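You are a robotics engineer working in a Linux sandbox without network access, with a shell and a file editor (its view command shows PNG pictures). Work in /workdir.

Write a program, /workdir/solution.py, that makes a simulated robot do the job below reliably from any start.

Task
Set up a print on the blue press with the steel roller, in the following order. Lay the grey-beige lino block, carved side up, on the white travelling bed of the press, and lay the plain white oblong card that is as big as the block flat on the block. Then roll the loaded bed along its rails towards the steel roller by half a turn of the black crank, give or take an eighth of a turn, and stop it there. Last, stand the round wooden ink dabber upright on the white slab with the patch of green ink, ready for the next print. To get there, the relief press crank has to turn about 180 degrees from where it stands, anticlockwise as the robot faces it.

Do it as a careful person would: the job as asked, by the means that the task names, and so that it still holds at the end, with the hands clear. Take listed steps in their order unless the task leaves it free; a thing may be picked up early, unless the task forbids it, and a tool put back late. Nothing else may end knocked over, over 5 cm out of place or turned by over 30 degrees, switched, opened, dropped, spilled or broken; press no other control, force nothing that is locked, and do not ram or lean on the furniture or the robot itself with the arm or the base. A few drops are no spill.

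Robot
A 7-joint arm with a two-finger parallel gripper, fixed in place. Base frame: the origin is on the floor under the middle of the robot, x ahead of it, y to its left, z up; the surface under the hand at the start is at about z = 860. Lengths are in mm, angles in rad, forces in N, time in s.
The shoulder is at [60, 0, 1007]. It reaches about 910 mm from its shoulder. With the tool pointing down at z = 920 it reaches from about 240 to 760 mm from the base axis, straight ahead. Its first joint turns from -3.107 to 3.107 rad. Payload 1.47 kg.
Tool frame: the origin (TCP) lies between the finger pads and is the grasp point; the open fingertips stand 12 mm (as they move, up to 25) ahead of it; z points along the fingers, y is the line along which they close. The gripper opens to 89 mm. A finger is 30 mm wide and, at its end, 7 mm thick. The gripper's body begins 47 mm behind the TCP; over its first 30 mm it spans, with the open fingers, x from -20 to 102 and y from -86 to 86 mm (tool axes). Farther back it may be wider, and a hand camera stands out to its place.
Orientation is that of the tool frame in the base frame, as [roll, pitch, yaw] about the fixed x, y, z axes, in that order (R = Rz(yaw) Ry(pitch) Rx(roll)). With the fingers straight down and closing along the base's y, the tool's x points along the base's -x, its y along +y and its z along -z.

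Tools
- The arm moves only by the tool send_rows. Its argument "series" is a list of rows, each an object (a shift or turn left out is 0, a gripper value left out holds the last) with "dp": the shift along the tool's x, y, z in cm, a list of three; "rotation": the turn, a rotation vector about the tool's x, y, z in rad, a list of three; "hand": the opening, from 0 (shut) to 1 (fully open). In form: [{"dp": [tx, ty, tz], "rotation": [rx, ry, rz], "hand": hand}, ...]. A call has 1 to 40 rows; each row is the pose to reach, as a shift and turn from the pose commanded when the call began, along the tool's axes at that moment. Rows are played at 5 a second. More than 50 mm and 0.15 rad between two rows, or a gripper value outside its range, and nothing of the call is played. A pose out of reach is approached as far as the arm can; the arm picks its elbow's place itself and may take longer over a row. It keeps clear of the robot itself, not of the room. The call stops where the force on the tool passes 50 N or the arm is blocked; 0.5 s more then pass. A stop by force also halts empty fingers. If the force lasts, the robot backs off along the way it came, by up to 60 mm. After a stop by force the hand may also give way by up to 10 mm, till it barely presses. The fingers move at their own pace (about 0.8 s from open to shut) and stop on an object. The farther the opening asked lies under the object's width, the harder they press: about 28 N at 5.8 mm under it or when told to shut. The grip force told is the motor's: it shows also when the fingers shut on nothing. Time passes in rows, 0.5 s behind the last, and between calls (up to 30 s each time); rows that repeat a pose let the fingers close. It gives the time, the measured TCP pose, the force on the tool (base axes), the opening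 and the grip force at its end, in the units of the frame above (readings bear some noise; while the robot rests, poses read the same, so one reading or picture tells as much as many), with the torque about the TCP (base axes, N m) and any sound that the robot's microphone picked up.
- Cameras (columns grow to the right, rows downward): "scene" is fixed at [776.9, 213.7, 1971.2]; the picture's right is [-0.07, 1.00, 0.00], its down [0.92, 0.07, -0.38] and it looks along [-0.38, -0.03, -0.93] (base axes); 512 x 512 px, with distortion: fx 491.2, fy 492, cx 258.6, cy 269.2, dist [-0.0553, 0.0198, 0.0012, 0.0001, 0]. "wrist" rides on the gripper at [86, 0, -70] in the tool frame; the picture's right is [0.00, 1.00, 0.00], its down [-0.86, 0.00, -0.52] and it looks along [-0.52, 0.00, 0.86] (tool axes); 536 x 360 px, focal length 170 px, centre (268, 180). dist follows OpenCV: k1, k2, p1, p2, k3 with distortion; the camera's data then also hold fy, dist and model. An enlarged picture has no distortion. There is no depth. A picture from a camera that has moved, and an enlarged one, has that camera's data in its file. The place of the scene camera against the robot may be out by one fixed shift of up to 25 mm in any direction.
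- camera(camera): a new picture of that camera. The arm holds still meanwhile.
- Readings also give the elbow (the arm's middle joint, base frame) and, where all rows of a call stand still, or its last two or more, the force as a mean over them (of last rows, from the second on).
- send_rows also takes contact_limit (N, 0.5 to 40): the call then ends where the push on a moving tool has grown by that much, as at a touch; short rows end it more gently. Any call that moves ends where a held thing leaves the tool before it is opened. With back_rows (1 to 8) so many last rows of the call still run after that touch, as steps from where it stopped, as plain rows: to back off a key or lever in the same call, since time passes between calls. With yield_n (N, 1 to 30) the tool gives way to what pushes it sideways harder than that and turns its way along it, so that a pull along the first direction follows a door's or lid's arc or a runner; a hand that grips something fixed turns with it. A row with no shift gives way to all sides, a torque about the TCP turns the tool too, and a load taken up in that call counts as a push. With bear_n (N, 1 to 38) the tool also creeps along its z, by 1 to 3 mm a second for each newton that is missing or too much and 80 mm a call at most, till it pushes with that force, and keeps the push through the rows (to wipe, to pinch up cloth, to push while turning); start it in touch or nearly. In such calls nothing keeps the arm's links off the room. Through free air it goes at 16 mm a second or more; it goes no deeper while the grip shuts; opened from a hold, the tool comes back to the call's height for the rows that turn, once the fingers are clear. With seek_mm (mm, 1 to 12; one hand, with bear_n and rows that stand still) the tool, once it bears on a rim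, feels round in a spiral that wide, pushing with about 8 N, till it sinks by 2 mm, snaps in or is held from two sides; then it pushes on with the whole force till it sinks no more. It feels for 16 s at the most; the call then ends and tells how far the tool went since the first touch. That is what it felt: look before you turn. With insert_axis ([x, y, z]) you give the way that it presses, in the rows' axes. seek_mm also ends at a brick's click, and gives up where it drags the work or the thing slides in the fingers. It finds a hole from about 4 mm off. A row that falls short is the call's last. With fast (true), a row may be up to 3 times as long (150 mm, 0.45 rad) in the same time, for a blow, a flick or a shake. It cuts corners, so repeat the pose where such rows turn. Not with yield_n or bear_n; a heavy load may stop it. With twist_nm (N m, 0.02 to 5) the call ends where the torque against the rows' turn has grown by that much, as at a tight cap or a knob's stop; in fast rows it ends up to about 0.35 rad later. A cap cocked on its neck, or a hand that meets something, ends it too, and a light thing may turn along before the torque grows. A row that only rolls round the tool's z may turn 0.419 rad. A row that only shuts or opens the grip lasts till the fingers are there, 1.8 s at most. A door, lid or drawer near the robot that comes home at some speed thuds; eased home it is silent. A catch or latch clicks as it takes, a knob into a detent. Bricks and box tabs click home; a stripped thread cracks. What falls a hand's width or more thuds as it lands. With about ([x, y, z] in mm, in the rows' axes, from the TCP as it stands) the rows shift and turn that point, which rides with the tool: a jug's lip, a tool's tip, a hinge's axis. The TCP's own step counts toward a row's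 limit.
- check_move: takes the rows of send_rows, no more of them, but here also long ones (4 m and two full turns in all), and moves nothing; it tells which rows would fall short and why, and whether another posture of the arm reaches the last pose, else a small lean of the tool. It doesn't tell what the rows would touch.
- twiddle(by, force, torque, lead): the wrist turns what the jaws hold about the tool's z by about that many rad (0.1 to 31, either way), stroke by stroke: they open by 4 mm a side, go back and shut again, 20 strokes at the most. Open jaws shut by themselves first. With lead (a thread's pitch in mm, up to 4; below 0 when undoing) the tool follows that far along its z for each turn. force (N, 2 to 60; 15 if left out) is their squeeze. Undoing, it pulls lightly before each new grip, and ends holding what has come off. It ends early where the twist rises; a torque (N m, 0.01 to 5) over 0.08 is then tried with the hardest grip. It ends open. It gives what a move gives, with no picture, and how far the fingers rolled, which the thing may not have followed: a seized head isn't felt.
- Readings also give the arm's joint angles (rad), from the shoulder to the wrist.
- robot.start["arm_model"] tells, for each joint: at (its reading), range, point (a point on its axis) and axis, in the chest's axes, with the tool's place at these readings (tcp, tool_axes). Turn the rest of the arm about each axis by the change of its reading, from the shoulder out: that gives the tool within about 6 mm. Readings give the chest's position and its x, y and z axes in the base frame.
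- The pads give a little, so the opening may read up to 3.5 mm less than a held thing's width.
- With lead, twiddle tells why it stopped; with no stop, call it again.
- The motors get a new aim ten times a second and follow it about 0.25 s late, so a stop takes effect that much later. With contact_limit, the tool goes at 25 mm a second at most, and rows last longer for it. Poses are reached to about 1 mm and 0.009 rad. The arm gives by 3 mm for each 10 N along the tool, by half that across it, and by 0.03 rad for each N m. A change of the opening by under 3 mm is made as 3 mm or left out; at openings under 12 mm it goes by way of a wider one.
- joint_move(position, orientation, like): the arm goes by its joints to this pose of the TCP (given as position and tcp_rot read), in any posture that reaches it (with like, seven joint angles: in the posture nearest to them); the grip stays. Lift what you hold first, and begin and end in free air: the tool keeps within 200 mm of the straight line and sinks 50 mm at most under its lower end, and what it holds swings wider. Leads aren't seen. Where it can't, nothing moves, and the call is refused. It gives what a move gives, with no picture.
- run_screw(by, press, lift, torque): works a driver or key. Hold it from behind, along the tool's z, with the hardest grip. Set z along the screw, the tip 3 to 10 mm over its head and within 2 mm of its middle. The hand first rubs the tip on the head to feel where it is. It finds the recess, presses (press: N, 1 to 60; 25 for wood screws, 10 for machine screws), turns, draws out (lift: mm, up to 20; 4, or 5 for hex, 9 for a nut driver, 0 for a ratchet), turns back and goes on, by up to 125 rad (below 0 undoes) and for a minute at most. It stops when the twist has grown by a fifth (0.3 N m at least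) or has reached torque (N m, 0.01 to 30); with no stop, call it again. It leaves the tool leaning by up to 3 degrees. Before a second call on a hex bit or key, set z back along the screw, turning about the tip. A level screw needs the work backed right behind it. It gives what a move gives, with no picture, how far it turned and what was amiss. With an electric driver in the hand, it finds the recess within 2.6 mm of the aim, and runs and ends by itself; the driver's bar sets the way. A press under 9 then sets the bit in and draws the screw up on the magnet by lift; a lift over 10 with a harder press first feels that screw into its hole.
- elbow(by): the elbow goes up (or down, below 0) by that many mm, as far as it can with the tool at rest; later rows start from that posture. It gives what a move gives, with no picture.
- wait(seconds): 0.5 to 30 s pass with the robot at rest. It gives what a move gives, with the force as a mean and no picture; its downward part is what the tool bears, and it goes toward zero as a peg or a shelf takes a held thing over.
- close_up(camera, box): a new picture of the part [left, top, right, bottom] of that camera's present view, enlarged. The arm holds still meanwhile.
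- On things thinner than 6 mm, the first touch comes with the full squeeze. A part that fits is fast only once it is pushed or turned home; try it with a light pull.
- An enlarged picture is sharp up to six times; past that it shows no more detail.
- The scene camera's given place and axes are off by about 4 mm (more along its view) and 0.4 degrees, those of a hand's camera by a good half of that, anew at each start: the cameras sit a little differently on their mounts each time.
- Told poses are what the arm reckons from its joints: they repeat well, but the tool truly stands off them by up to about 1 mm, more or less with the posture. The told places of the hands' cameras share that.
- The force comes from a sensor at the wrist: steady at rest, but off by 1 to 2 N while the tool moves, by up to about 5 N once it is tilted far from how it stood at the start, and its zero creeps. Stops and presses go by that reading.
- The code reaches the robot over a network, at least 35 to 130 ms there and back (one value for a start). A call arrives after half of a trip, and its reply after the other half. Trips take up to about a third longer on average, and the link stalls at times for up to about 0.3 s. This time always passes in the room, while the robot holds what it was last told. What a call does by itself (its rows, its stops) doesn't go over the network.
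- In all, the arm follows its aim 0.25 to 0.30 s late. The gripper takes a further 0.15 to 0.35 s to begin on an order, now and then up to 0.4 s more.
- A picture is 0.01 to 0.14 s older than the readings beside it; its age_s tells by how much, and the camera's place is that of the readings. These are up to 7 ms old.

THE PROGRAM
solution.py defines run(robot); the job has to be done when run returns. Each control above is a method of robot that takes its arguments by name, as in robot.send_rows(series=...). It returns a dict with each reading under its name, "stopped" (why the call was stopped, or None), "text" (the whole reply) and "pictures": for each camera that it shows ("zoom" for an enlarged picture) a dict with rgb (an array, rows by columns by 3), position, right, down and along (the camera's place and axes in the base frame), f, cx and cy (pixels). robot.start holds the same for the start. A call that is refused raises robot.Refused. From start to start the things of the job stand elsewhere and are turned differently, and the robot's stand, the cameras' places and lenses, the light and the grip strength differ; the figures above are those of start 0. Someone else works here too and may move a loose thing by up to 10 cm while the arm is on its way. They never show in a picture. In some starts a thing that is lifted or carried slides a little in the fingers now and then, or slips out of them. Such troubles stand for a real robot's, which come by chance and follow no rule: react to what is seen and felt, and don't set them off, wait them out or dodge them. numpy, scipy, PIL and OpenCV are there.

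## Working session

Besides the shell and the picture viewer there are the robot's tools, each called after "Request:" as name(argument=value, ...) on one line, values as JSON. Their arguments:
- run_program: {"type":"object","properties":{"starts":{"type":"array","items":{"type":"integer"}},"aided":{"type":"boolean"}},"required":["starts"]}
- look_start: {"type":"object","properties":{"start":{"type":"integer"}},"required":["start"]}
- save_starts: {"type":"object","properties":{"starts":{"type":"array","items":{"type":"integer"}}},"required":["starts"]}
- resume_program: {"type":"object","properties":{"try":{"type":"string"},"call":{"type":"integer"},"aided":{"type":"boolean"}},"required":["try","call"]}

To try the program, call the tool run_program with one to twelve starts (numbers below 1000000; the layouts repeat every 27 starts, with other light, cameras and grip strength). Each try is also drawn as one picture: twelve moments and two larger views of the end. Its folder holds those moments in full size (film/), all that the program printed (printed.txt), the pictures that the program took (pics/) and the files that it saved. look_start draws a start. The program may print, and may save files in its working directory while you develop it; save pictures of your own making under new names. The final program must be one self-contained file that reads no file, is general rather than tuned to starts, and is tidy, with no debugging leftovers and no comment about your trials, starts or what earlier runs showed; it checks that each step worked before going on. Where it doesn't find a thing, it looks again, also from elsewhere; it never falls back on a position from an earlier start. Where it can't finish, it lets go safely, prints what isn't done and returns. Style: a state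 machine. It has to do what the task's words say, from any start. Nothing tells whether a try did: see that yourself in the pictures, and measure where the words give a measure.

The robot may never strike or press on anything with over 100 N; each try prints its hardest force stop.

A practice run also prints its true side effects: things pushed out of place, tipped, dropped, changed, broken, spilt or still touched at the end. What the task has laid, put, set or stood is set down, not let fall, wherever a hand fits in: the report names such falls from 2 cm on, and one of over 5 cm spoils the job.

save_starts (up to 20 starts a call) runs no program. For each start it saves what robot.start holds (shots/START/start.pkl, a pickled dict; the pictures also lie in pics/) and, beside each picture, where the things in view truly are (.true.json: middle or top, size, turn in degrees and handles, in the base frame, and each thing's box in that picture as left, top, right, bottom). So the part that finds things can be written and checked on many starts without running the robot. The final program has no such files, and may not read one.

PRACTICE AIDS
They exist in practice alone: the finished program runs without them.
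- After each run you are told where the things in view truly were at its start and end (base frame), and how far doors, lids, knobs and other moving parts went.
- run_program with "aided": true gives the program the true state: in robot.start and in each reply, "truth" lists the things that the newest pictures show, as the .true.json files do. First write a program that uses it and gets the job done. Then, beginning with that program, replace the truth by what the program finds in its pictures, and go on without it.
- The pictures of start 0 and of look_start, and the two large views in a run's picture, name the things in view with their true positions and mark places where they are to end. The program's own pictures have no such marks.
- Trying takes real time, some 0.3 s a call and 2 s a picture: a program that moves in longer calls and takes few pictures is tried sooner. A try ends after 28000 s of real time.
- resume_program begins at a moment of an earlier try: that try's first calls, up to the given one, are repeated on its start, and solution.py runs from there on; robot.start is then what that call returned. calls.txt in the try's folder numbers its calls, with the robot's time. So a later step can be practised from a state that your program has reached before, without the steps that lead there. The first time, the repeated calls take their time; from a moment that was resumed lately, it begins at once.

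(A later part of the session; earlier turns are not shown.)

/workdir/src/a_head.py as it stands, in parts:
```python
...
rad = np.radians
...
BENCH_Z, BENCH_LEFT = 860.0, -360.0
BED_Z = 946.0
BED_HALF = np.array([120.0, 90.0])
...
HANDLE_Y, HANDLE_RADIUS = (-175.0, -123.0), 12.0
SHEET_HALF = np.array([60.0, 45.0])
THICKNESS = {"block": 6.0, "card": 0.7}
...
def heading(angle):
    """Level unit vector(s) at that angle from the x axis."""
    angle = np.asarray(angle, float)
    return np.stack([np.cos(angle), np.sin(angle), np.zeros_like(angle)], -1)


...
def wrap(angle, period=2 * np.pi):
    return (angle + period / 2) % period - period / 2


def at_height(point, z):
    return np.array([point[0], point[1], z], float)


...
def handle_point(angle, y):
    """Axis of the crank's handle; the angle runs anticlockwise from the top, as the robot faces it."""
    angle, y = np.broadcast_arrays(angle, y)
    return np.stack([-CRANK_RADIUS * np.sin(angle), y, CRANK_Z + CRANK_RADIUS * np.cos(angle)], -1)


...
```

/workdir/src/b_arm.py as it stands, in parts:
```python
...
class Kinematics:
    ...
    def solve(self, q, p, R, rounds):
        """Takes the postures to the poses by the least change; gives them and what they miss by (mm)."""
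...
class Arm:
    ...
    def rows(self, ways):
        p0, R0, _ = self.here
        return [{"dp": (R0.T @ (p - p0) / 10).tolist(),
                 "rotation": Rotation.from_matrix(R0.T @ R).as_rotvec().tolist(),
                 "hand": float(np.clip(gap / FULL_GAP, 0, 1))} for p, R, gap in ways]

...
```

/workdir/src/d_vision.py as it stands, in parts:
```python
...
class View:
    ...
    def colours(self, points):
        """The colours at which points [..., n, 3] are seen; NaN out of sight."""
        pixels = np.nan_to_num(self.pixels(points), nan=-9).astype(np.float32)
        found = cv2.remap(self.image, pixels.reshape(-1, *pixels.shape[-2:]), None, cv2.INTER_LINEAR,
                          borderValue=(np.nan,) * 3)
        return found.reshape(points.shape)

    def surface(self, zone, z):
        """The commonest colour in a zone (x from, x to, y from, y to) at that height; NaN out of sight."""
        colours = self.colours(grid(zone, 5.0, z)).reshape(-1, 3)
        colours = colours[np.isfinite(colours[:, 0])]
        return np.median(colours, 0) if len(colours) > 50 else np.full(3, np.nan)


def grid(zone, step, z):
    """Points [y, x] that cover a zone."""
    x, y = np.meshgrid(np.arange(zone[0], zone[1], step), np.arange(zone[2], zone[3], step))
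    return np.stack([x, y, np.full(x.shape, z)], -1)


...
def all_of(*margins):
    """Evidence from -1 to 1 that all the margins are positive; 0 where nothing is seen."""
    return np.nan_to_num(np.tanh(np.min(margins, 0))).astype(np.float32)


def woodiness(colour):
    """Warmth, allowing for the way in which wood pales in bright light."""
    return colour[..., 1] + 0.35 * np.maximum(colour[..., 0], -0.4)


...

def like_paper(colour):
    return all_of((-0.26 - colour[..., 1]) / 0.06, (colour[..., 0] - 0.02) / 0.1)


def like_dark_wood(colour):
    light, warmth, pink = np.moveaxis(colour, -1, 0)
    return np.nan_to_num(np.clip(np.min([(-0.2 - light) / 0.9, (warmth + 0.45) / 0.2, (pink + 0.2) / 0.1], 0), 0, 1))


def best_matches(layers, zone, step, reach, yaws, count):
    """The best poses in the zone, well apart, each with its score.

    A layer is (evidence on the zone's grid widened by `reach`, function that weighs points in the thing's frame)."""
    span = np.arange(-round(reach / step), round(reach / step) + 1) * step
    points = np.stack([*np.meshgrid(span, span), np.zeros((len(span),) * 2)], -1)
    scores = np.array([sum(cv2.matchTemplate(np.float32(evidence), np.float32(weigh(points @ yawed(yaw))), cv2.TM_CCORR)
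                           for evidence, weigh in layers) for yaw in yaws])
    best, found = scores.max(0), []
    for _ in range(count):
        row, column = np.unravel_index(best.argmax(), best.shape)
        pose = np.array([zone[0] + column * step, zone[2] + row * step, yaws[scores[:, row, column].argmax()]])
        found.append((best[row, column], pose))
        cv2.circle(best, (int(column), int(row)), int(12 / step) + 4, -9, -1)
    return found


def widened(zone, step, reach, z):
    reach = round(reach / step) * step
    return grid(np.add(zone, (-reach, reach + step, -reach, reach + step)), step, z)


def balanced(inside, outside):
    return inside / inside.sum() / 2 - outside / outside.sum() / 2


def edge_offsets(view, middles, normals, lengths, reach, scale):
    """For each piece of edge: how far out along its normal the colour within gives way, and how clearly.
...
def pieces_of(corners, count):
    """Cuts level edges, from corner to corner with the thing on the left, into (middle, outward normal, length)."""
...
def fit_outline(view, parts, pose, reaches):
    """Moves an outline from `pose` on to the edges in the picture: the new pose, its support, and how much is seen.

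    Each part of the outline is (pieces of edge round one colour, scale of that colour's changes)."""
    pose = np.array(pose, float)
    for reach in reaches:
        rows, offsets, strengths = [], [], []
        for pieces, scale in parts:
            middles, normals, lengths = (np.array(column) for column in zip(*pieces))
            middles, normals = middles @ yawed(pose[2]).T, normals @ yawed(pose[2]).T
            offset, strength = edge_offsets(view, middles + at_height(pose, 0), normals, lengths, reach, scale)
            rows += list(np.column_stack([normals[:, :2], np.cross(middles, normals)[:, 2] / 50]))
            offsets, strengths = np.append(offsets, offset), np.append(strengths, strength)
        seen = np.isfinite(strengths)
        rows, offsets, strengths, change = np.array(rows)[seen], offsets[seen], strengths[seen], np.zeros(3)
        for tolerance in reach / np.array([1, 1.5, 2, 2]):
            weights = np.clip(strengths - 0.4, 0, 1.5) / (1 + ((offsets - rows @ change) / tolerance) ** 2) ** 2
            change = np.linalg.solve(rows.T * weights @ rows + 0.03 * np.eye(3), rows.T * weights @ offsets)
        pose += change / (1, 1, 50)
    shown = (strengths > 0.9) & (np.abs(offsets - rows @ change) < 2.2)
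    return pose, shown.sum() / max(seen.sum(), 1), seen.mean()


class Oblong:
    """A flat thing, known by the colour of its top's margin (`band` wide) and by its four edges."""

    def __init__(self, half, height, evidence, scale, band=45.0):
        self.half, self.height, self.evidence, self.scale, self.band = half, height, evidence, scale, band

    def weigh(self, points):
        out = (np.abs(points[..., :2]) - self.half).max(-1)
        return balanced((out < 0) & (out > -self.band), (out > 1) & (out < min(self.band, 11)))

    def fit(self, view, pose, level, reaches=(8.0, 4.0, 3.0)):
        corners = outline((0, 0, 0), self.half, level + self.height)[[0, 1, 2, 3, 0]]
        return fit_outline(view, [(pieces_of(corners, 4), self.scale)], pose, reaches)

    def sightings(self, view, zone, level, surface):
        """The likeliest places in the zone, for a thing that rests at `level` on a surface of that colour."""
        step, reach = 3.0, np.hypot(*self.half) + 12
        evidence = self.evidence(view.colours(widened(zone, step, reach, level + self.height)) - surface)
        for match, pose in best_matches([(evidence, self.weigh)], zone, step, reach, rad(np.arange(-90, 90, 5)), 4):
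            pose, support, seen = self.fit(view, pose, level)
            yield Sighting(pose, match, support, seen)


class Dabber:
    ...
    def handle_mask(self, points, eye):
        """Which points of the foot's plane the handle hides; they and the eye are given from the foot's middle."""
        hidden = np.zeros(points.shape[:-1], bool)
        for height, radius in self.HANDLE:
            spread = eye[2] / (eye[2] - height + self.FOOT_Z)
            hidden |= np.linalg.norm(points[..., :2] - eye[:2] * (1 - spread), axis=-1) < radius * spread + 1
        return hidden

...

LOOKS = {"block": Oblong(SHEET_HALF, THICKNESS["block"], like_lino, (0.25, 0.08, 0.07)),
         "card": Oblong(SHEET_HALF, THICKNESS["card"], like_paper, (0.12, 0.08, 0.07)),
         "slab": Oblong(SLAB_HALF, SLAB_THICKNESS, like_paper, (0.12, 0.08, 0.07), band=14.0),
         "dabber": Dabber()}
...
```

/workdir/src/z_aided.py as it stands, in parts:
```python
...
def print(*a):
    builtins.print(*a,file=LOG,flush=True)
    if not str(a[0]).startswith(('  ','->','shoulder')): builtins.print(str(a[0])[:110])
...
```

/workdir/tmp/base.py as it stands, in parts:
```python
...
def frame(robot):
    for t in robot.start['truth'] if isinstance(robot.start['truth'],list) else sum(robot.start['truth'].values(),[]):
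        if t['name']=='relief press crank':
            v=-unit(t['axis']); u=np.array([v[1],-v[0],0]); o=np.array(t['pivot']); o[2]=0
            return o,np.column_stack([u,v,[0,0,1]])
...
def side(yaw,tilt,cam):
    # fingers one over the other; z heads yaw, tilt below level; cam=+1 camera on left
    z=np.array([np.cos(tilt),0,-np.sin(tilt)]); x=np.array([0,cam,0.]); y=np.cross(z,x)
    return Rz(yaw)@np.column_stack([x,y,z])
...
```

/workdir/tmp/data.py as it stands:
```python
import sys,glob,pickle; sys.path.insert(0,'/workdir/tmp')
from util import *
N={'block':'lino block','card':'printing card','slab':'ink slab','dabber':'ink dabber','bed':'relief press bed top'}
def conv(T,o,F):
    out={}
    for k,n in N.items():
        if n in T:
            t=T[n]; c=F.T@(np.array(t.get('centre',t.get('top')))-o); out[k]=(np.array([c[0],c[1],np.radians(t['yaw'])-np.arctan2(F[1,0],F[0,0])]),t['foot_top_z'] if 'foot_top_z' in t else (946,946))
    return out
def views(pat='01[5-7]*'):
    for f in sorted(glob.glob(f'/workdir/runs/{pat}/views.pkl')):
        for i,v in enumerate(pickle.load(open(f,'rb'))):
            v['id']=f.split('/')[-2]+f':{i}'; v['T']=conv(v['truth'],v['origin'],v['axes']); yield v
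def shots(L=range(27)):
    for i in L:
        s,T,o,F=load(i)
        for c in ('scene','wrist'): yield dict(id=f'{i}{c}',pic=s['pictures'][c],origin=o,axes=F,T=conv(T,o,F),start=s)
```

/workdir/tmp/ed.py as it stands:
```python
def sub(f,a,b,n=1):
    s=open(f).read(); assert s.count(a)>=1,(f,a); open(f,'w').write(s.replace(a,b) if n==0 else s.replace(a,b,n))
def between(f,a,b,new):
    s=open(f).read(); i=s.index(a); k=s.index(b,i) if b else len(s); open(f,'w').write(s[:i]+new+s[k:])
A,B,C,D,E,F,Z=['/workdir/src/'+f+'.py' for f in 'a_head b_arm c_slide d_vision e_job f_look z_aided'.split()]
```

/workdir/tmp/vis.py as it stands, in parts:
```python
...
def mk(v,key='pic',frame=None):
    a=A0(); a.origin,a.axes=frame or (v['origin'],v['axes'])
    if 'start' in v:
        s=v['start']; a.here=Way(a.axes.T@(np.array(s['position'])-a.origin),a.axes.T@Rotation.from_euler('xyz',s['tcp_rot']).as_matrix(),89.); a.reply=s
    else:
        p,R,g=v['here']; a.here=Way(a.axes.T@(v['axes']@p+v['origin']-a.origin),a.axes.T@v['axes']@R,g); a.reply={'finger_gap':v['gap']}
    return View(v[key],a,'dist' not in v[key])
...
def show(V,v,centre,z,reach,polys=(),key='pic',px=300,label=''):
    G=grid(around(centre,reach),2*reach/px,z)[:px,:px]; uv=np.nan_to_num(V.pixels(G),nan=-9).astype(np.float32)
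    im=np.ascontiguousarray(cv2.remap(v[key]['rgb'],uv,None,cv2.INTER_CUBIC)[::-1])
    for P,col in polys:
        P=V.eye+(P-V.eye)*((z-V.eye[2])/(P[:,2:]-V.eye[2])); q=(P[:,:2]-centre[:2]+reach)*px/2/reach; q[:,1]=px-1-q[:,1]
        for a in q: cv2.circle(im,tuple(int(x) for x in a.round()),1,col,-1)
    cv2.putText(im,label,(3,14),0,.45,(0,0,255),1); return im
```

View /workdir/tmp/a.png

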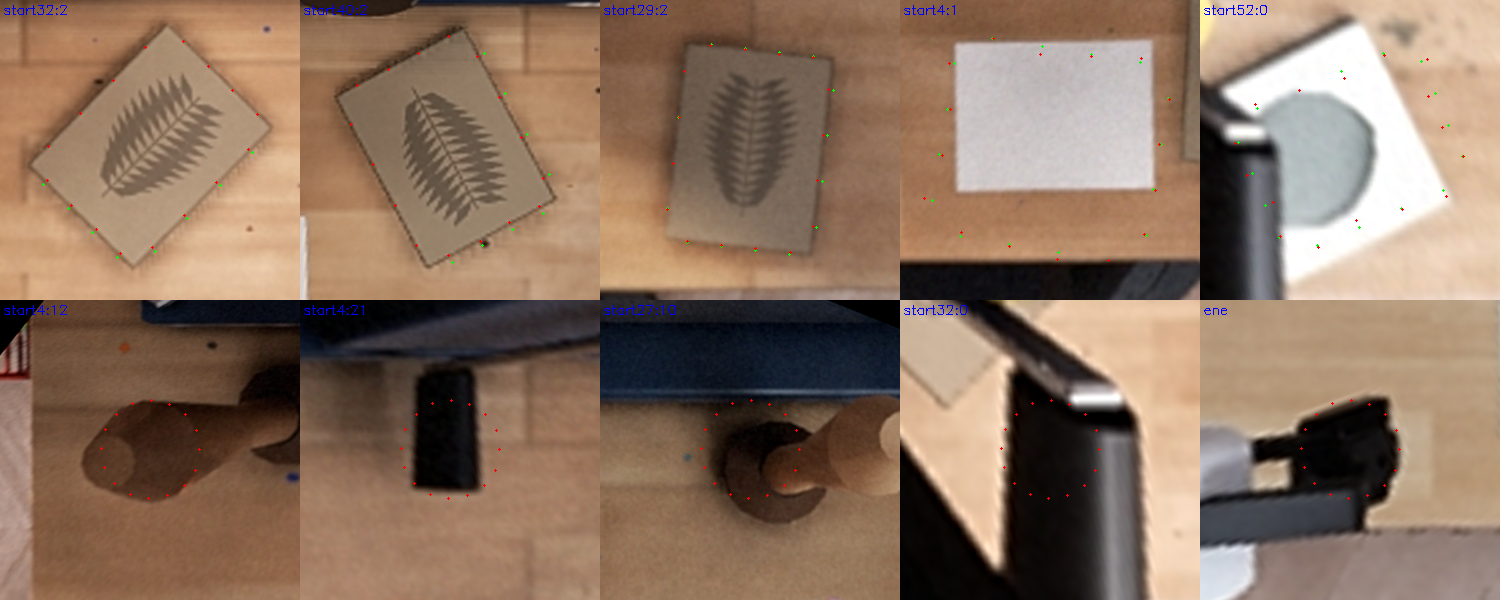

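```bash
cd /workdir; cat > tmp/t.py <<'EOF'
from vis import *
R={}
for v in list(views())+list(shots())[1::2]:
    if 'dabber' not in v['T']: continue
    V=mk(v); wood=V.surface((-350,430,-370,-125),860); p=v['T']['dabber'][0]; z=v['T']['dabber'][1][0]; m=at_height(p,z+12); eye=V.eye-m
    if eye[2]<100 or np.hypot(*eye[:2])>eye[2] or z>950: continue
    rim=heading(np.arange(24)*np.pi/12)
    for k,r in (('foot',16),('near',30)):
        P=rim*r; P=P[~LOOKS['dabber'].handle_mask(P*.8 if k=='foot' else P,eye)&(P[:,1]+p[1]<-122)]
        if len(P): R.setdefault(k+str(int(z)),[]).append(V.colours((m+P)[None])[0]-wood)
    R.setdefault('knob'+str(int(z)),[]).append(V.colours((at_height(p,z+80)+rim*5)[None])[0]-wood)
    if v.get('step',0)<2: R.setdefault('crank',[]).append(V.colours(handle_point(0,np.linspace(-168,-135,6))[None])[0]-wood)
col=dict(foot860=(0,0,255),near860=(0,160,255),knob860=(0,200,0),crank=(0,0,0),foot868=(255,0,255),near868=(255,100,0),knob868=(200,200,0))
im=np.full((460,1400,3),255,np.uint8)
for k,d in R.items():
    d=np.vstack(d); d=d[np.isfinite(d[:,0])]; print(k,len(d),np.percentile(d,[5,25,50,75,95],axis=0).T.round(2).tolist())
    for x in d[:1200]:
        cv2.circle(im,(int(450+x[1]*450),int(80-x[0]*130)),1,col[k],-1); cv2.circle(im,(int(1150+x[2]*700),int(80-x[0]*130)),1,col[k],-1)
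for n,k in enumerate(col): cv2.putText(im,k,(5,20+18*n),0,.6,col[k],2)
cv2.imwrite('/workdir/tmp/a.png',im)
EOF
cd tmp; python t.py
```

```text
foot860 1085 [[-2.16, -1.44, -1.14, -0.92, -0.64], [-0.02, 0.13, 0.27, 0.4, 0.58], [0.04, 0.1, 0.13, 0.17, 0.34]]
near860 1469 [[-1.13, -0.6, -0.38, -0.22, 0.02], [0.03, 0.09, 0.14, 0.19, 0.29], [-0.05, -0.01, 0.01, 0.03, 0.06]]
knob860 1469 [[-0.83, -0.41, -0.16, 0.01, 0.18], [-0.03, 0.05, 0.12, 0.25, 0.41], [-0.05, -0.0, 0.02, 0.04, 0.07]]
crank 204 [[-2.55, -2.33, -2.18, -2.1, -1.68], [-0.44, -0.36, -0.31, -0.25, -0.17], [-0.09, 0.05, 0.11, 0.18, 0.28]]
near868 134 [[-2.16, -2.02, -1.89, -1.62, -1.27], [-0.77, -0.69, -0.64, -0.57, -0.48], [-1.11, -0.89, -0.77, -0.65, -0.33]]
knob868 144 [[-0.23, 0.04, 0.09, 0.17, 0.28], [-0.13, -0.07, -0.03, 0.0, 0.12], [-0.02, 0.0, 0.02, 0.04, 0.06]]
foot868 26 [[-1.61, -1.44, -1.06, -0.71, -0.63], [0.0, 0.04, 0.08, 0.17, 0.3], [-0.05, 0.0, 0.07, 0.11, 0.13]]
```

View /workdir/tmp/a.png

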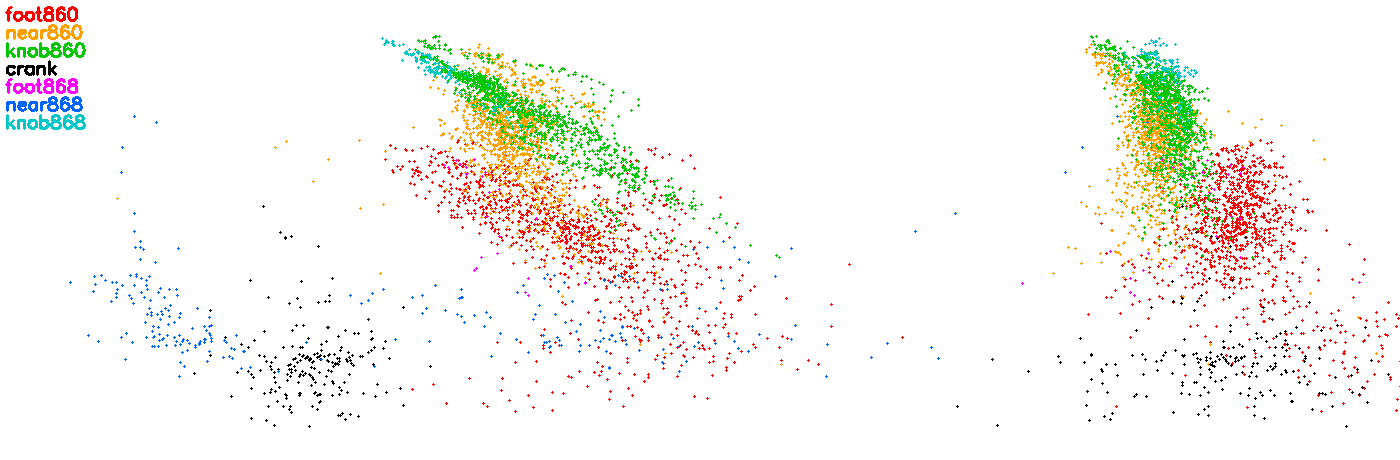

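```bash
cd /workdir; python - <<'EOF'
exec(open('/workdir/tmp/ed.py').read())
between(D,"def like_paper","def best_matches",'''def like_paper(colour):
    return all_of((-0.26 - colour[..., 1]) / 0.06, (colour[..., 0] - 0.02) / 0.1, (colour[..., 2] + 0.07) / 0.03)


def like_bench(colour):
    return all_of((woodiness(colour) + 0.13) / 0.04, (0.05 - colour[..., 2]) / 0.02, (colour[..., 0] + 1.2) / 0.2)


def like_dark_wood(colour):
    light, warmth, pink = np.moveaxis(np.nan_to_num(colour), -1, 0)
    return np.clip([(-0.3 - light) / 0.6, (warmth + 0.2) / 0.15, 0.4 + pink / 0.17], 0, 1).prod(0)


def like_black(colour):
    return all_of((-0.55 - colour[..., 0]) / 0.3, (0.33 - np.abs(colour[..., 1] + 0.36)) / 0.1)


''')
sub(D,"rows += list(np.column_stack([normals[:, :2], np.cross(middles, normals)[:, 2] / 50]))",
      "rows += [(*normal[:2], arm / 50, 1.0) for normal, arm in zip(normals, np.cross(middles, normals)[:, 2])]")
sub(D,"offsets[seen], strengths[seen], np.zeros(3)","offsets[seen], strengths[seen], np.zeros(4)")
sub(D,"            change = np.linalg.solve(rows.T * weights @ rows + 0.03 * np.eye(3), rows.T * weights @ offsets)\n        pose += change / (1, 1, 50)",
      "            change = np.linalg.solve(rows.T * weights @ rows + np.diag([0.03, 0.03, 0.03, 3]), rows.T * weights @ offsets)\n        pose += change[:3] / (1, 1, 50)         # the last unknown is how far blur swells the thing")
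between(D,"class Oblong:","    def fit(self",'''class Oblong:
    """A flat thing, known by its four edges and by its colour, which a round patch in the middle doesn't share."""

    def __init__(self, half, height, evidence, scale, patch=0.0):
        self.half, self.height, self.evidence, self.scale, self.patch = half, height, evidence, scale, patch

    def weigh(self, points):
        out, radius = (np.abs(points[..., :2]) - self.half).max(-1), np.linalg.norm(points, axis=-1)
        return balanced((out < 0) & (radius >= self.patch * 1.1), (out > 1) & (out < 11) | (radius < self.patch * 0.8))

''')
sub(D,'Oblong(SHEET_HALF, THICKNESS["block"], like_lino','Oblong(SHEET_HALF - 1.5, THICKNESS["block"], like_lino')
sub(D,"(0.12, 0.08, 0.07), band=14.0)","(0.12, 0.08, 0.07), patch=45.0)")
open(D,'a').write('''

def spot_press(views, zone, step, yaws):
    """The press's rough pose in the zone, by its blue foot and its white bed, and how well it matches (to 1)."""
    def within(points, *parts):
        x, y = points[..., 0], points[..., 1]
        return np.any([(x > x0) & (x < x1) & (y > y0) & (y < y1) for x0, x1, y0, y1 in parts], 0)

    def foot(points):
        return balanced(within(points, (-288, 293, -116, -98), (70, 293, -116, 60)),
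                        within(points, (-288, 335, -160, -120), (300, 335, -120, 60)))

    def bed(points):
        return balanced(within(points, (-280, -55, -88, 88)),
                        within(points, (-310, 290, -120, -96), (-310, -288, -96, 88), (70, 290, -96, 88)))

    reach, blue, white = 375.0, 0.0, 0.0
    for view in views:
        low, high = (view.colours(widened(zone, step, reach, z)) for z in (BENCH_Z + 12, BED_Z))
        usual = np.nanmedian(view.image[..., 0])
        blue += all_of((-0.2 - low[..., 1]) / 0.15, (usual - 0.2 - low[..., 0]) / 0.2) / len(views)
        white += all_of((0.24 - np.abs(high[..., 1])) / 0.06, (high[..., 0] - usual + 0.1) / 0.15) / len(views)
    match, pose = best_matches([(blue / 2, foot), (white / 2, bed)], zone, step, reach, yaws, 1)[0]
    return pose, match


def fit_press(view, pose):
    """The press's exact pose, by the front of its foot and the long edges of its bed, and its support."""
    z = BENCH_Z + 6
    foot = [piece for corners, count in (([(-290, -116, z), (-70, -116, z)], 5), ([(70, -116, z), (295, -116, z)], 5),
                                         ([(-290, -98, z), (-290, -112, z)], 2), ([(295, -112, z), (295, -98, z)], 2))
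            for piece in pieces_of(corners, count)]
    bed = [piece for y, xs in ((-BED_HALF[1], (-260, -80)), (BED_HALF[1], (-80, -260)))
           for piece in pieces_of([(x, y, BED_Z) for x in xs], 5)]
    return fit_outline(view, [(foot, (0.5, 0.5, 2.0)), (bed, (0.15, 0.2, 0.2))], pose, (10.0, 5.0, 3.0))[:2]


def straight_edge(view, corners, count, scale):
    """How far outward of the corners' line an edge is seen; None where it doesn't show."""
    middles, normals, lengths = (np.array(column) for column in zip(*pieces_of(corners, count)))
    offsets, strengths = edge_offsets(view, middles, normals, lengths, 7.0, scale)
    offsets = offsets[strengths > 0.9]
    agreeing = np.abs(offsets - offsets[:, None]) < 1.5
    if len(offsets) == 0 or agreeing.sum(1).max() < max(3, count / 4):
        return None
    return offsets[agreeing[agreeing.sum(1).argmax()]].mean()


def steepest_rise(profile, width):
    """Where the profile rises most, comparing `width` values on either side."""
    return np.convolve(profile, np.repeat([1, -1], width), "valid").argmax() + width


def spot_bench_edge(view, wood, xs, ys):
    """The y of the bench's front edge in that stretch, or None."""
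    points = grid((*xs, *ys), 2.0, BENCH_Z)
    y = points[steepest_rise(like_bench(view.colours(points) - wood).mean(1), 6), 0, 1] - 1
    offset = straight_edge(view, [(x, y, BENCH_Z) for x in xs], int((xs[1] - xs[0]) / 25), (0.25, 0.08, 0.06))
    return None if offset is None else y - offset


def spot_bed(view):
    """The x of the bed's middle, by its left end, or None."""
    points = grid((-340, -70, -70, 70), 2.0, BED_Z)
    colours = view.colours(points) - view.surface((-190, -70, 55, 85), BED_Z)
    white = all_of((colours[..., 0] + 0.35) / 0.1, (0.15 - np.abs(colours[..., 1])) / 0.05)
    x = points[0, steepest_rise(white.mean(0), 12), 0] - 1
    offset = straight_edge(view, [(x, y, BED_Z) for y in (80, -80)], 8, (0.15, 0.2, 0.2))
    return None if offset is None else x - offset + BED_HALF[0]


def spot_crank(view, wood):
    """The crank's angle, by its black handle, and how well that matches (to 1)."""
    angles = rad(np.arange(-90.0, 270.0))
    y, out = (part.ravel() for part in np.meshgrid(np.arange(HANDLE_Y[0] - 14, -132, 3), np.arange(-22.0, 23, 2)))
    axis = handle_point(angles[:, None], y)
    across = np.cross(axis - view.eye, (0, 1, 0))
    points = axis + out[:, None] * across / np.linalg.norm(across, axis=-1, keepdims=True)
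    beyond = np.maximum(np.abs(out) - HANDLE_RADIUS, HANDLE_Y[0] - y)
    scores = gaussian_filter1d(like_black(view.colours(points) - wood) @ balanced(beyond < -1, beyond > 2), 2)
    return angles[scores.argmax()], scores.max()
''')
EOF
cat > tmp/t2.py <<'EOF'
from vis import *
import time
np.set_printoptions(precision=1)
t0=time.time(); S=list(shots()); out=[]
for a,b in zip(S[::2],S[1::2]):
    I=(np.zeros(3),np.eye(3)); r=[]
    for VS in ([mk(a,frame=I),mk(b,frame=I)],[mk(a,frame=I)]):
        p,m=spot_press(VS,(-1000,1000,-1000,1000),12.,rad(np.arange(0,360,5))); r+=[np.hypot(*(p[:2]-a['origin'][:2])),abs(np.degrees(wrap(p[2]-np.arctan2(a['axes'][1,0],a['axes'][0,0])))),m*100]
    out.append(r)
print(np.percentile(out,[0,50,100],axis=0),time.time()-t0)
for v in views():
    if abs(v['point'][2]-946)<1 and (v['id'].endswith(':0') or v['step']==2):
        V=mk(v); wood=V.surface((-350,430,-370,-125),860); p,m=spot_press([V],(-45,45,-45,45),3.,rad(np.arange(-6,7,1.))); q,s=fit_press(V,p); a,cm=spot_crank(V,wood); b=spot_bed(V)
        print(v['id'][4:],V.eye.round(),'rough',p*(1,1,57),round(m,2),'fit',q*(1,1,57),round(s,2),'crank',round(np.degrees(a)),round(v['truth']['relief press crank']['now']),round(cm,2),'bed',b and round(b-v['T']['bed'][0][0],1))
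E=[]
for v in views():
    V=mk(v); wood=V.surface((-350,430,-370,-125),860)
    if v['id'].endswith(':1'): E.append(spot_bench_edge(V,wood,(-330,420),(-480,-240)))
print(np.array(E,float)); E=[]
for v in views():
    V=mk(v); wood=V.surface((-350,430,-370,-125),860)
    if v['point'][2]==860 and v['gap']>80 and V.eye[1]>-375: x=v['point'][0]; E.append(spot_bench_edge(V,wood,(max(x-200,-345),x+200),(-405,-355)))
E=np.array(E,float); print(len(E),np.isnan(E).sum(),np.nanpercentile(E,[0,5,50,95,100]))
EOF
cd tmp; python t2.py; python t1.py
```

```text
[[ 4.5  0.  53.4  8.   0.  58.4]
 [12.6  0.  70.6 18.   0.  86.6]
 [26.9  5.  77.9 38.3  5.  90.6]] 4.508994817733765
start4:0 [-163.   -0. 1236.] rough [-3.  6.  1.] 0.7 fit [-3.   6.8  2. ] 0.46 crank -2 0 0.25 bed -1.9
start4:17 [-101.  -60. 1236.] rough [-3.  3.  1.] 0.77 fit [-8.6  1.1  0.4] 0.96 crank 0 0 0.28 bed -1.9
start4:18 [-101.  -60. 1235.] rough [12.  3.  1.] 0.64 fit [5.  0.8 0.4] 0.89 crank 136 136 0.64 bed -1.9
start4:19 [ -99.  -60. 1236.] rough [12.  3.  1.] 0.61 fit [5.1 1.  0.3] 0.88 crank 177 178 0.55 bed -2.0
start27:0 [-163.   -0. 1236.] rough [3. 6. 1.] 0.68 fit [3.  6.4 1. ] 0.5 crank 234 0 0.33 bed 0.0
start29:0 [-163.  -85. 1224.] rough [0. 0. 0.] 0.73 fit [-1.9  0.1 -0. ] 0.83 crank -3 0 0.71 bed 1.8
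start29:14 [-101.  -60. 1235.] rough [0. 3. 1.] 0.7 fit [-3.3  0.5 -0.1] 0.89 crank -3 0 0.33 bed 2.4
start29:15 [-100.  -60. 1236.] rough [12.  3.  1.] 0.57 fit [9.3 0.2 0.1] 0.79 crank 178 176 0.51 bed 1.0
start32:0 [-163.   -1. 1237.] rough [-3. 12.  4.] 0.68 fit [-2.   0.5  0.4] 0.42 crank 229 0 0.43 bed -1.2
start40:0 [-163.    0. 1235.] rough [-3.  9.  2.] 0.68 fit [-1.   3.3  0.2] 0.42 crank 227 0 0.38 bed -0.1
start45:0 [-162.    0. 1235.] rough [0. 3. 1.] 0.69 fit [ 0.   0.1 -0.4] 0.5 crank 231 0 0.28 bed 0.8
start46:0 [-163.  -87. 1223.] rough [-3.  3.  0.] 0.75 fit [-6.   1.2  0.4] 0.88 crank -1 0 0.65 bed -1.0
start52:0 [-162.   -1. 1236.] rough [-3. 12.  4.] 0.69 fit [-2.6  6.   1.4] 0.38 crank 229 0 0.35 bed -2.1
start53:0 [-163.   -1. 1236.] rough [-3.  6.  1.] 0.67 fit [-3.3  3.3  0.2] 0.5 crank -3 0 0.28 bed 0.2
start53:18 [ -99.  -61. 1236.] rough [-3.  6.  1.] 0.65 fit [-7.2  2.6  0.1] 0.95 crank -2 0 0.3 bed -0.0
start53:19 [ -99.  -60. 1236.] rough [12.  6.  1.] 0.52 fit [7.1 2.5 0. ] 0.89 crank 181 180 0.58 bed 0.0
[-379.  -377.1 -379.1 -379.2 -374.8 -379.  -378.3 -377.9 -377.2]
76 3 [-382.9 -381.  -378.6 -373.6 -373.5]
37.10557699203491
block 0 85 err [2.3  5.14 7.42] yaw [0.29 0.66 1.55] score [0.61 0.75 0.84] sup [0.12 0.69 0.94]
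block 1 27 err [17.01 22.99 27.43] yaw [0.23 0.56 0.74] score [0.56 0.72 0.83] sup [0.62 0.82 1.  ]
    0wrist [  2.85   0.13   0.88   0.5    1.    33.85 509.2 ]
    9wrist [  6.42   1.47   0.87   0.56   1.    34.81 466.9 ]
    10wrist [  2.92   0.45   0.86   0.5    1.    43.47 512.2 ]
    13wrist [  4.99   0.07   0.75   0.12   1.    41.53 477.6 ]
    16wrist [  5.76   0.13   0.86   0.5    1.    48.12 471.4 ]
    22wrist [  3.16   0.     0.79   0.5    1.    40.6  411.4 ]
  neg [0.54 0.38 1.  ] 3scene [  73. -193.]
  neg [0.42 0.5  1.  ] 10scene [ -40. -234.]
  neg [0.53 0.38 1.  ] 10scene [ -11. -208.]
  neg [0.45 0.38 1.  ] 17scene [ 127. -299.]
card 0 118 err [  2.75   5.68 528.18] yaw [ 0.33  0.92 84.34] score [0.   0.73 0.98] sup [0. 1. 1.]
card 1 27 err [17.23 21.99 28.1 ] yaw [0.39 0.65 0.73] score [0.87 0.95 0.98] sup [1. 1. 1.]
    017_start46:10 [206.44  84.34   0.25   0.75   0.5   12.77 290.4 ]
    017_start46:12 [332.83   5.76   0.26   0.75   0.5   29.99 292.  ]
    017_start46:16 [528.18   6.     0.     0.     0.     0.48 291.1 ]
    017_start46:17 [528.18   6.     0.     0.     0.     0.35 290.7 ]
    017_start46:18 [528.18   6.     0.     0.     0.     0.08 290.1 ]
    017_start46:19 [528.18   6.     0.     0.     0.     0.28 290.1 ]
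  neg [0.6  0.81 1.  ] 017_start52:0 [ 262. -285.]
  neg [0.56 0.81 1.  ] 0scene [ 374. -265.]
  neg [0.59 0.75 1.  ] 9scene [ 289. -289.]
  neg [0.57 0.75 1.  ] 25scene [ 233. -305.]
slab 0 49 err [2.17 5.62 9.91] yaw [0.23 0.38 0.84] score [0.56 0.8  0.92] sup [0.81 1.   1.  ]
slab 1 27 err [15.77 23.42 27.69] yaw [0.26 0.42 0.55] score [0.59 0.8  0.93] sup [1. 1. 1.]
  neg [0.41 0.5  1.  ] 015_start4:10 [ 240. -150.]
  neg [0.27 0.62 1.  ] 3scene [ 387. -167.]
  neg [0.43 0.44 1.  ] 015_start4:15 [ 238. -149.]
  neg [0.24 0.62 1.  ] 015_start4:13 [-105. -381.]
dabber 0 82 err [2.89 4.54 7.33] yaw [0. 0. 0.] score [0.36 0.6  0.73] sup [0.53 0.85 0.93]
dabber 1 27 err [17.89 22.56 28.46] yaw [0. 0. 0.] score [0.53 0.65 0.79] sup [0.8 0.9 1. ]
    017_start45:1 [  4.24   0.     0.6    0.53   1.    40.72 291.  ]
    20wrist [  1.15   0.     0.36   0.64   1.    24.63 480.  ]
    21wrist [  0.74   0.     0.44   0.71   1.    47.79 463.7 ]
  neg [0.69 0.71 1.  ] 14scene [-359. -133.]
  neg [0.54 0.79 1.  ] 14scene [-357. -165.]
  neg [0.51 0.8  1.  ] 015_start4:12 [-294. -174.]
  neg [0.53 0.71 1.  ] 015_start4:14 [-363. -139.]
```

```bash
cd /workdir; cat > tmp/t.py <<'EOF'
from vis import *
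from scipy.optimize import least_squares
np.set_printoptions(precision=1); R={}
for v in views():
    V=mk(v)
    for k in ('card','slab','block'):
        if k not in v['T'] or v['T'][k][1][0]>861 or v['T'][k][1][1]>869: continue
        p=v['T'][k][0]; d=V.eye-at_height(p,860)
        if np.hypot(*d[:2])>d[2]*1.1: continue
        q,s,seen=LOOKS[k].fit(V,p,860.)
        if s>.85 and seen==1: R.setdefault(v['id'].split(':')[0],[]).append((V,p,q,860+LOOKS[k].height))
for k,L in R.items():
    def res(x):
        out=[]
        for V,p,q,z in L:
            eye=V.eye+V.frame@x[:3]; Rr=V.frame@Rotation.from_rotvec(x[3:]/300).as_matrix()@V.frame.T
            for s in (-40,40):
                ray=Rr@(at_height(q,z)+s*heading(q[2])-V.eye); P=eye+ray*(z-eye[2])/ray[2]; out+=list((P-at_height(p,z)-s*heading(p[2]))[:2])
        return np.r_[out,x*.15]
    r=least_squares(res,np.zeros(6)); print(k,len(L),r.x,'rms',np.sqrt((res(np.zeros(6))**2).mean()).round(1),'->',np.sqrt((r.fun**2).mean()).round(1))
EOF
cd tmp; python t.py
```

```text
015_start4 26 [ 0.2 -0.   0.9  0.1  0.6  1.1] rms 1.1 -> 0.5
017_start27 22 [-1.2  2.7  2.   0.3  0.6 -0.7] rms 2.1 -> 0.4
017_start29 15 [-1.2 -0.2 -0.4 -0.2 -0.4 -0.7] rms 1.3 -> 0.4
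017_start32 12 [-0.2 -1.1  0.6  0.1  0.9  1.4] rms 1.3 -> 0.5
017_start40 21 [ 0.8  0.5 -2.4 -2.8  0.9  0.6] rms 2.5 -> 0.4
017_start45 7 [ 1.5 -0.7  0.2 -0.9 -0.9 -2.7] rms 0.8 -> 0.3
017_start46 17 [ 1.9 -0.2 -0.3 -0.7 -0.3  0.4] rms 1.2 -> 0.4
017_start52 20 [ 0.2 -0.4  0.5 -1.   0.9 -0.4] rms 1.1 -> 0.5
017_start53 26 [-0.4  2.1  1.6  0.1  0.3  0.2] rms 1.6 -> 0.5
```

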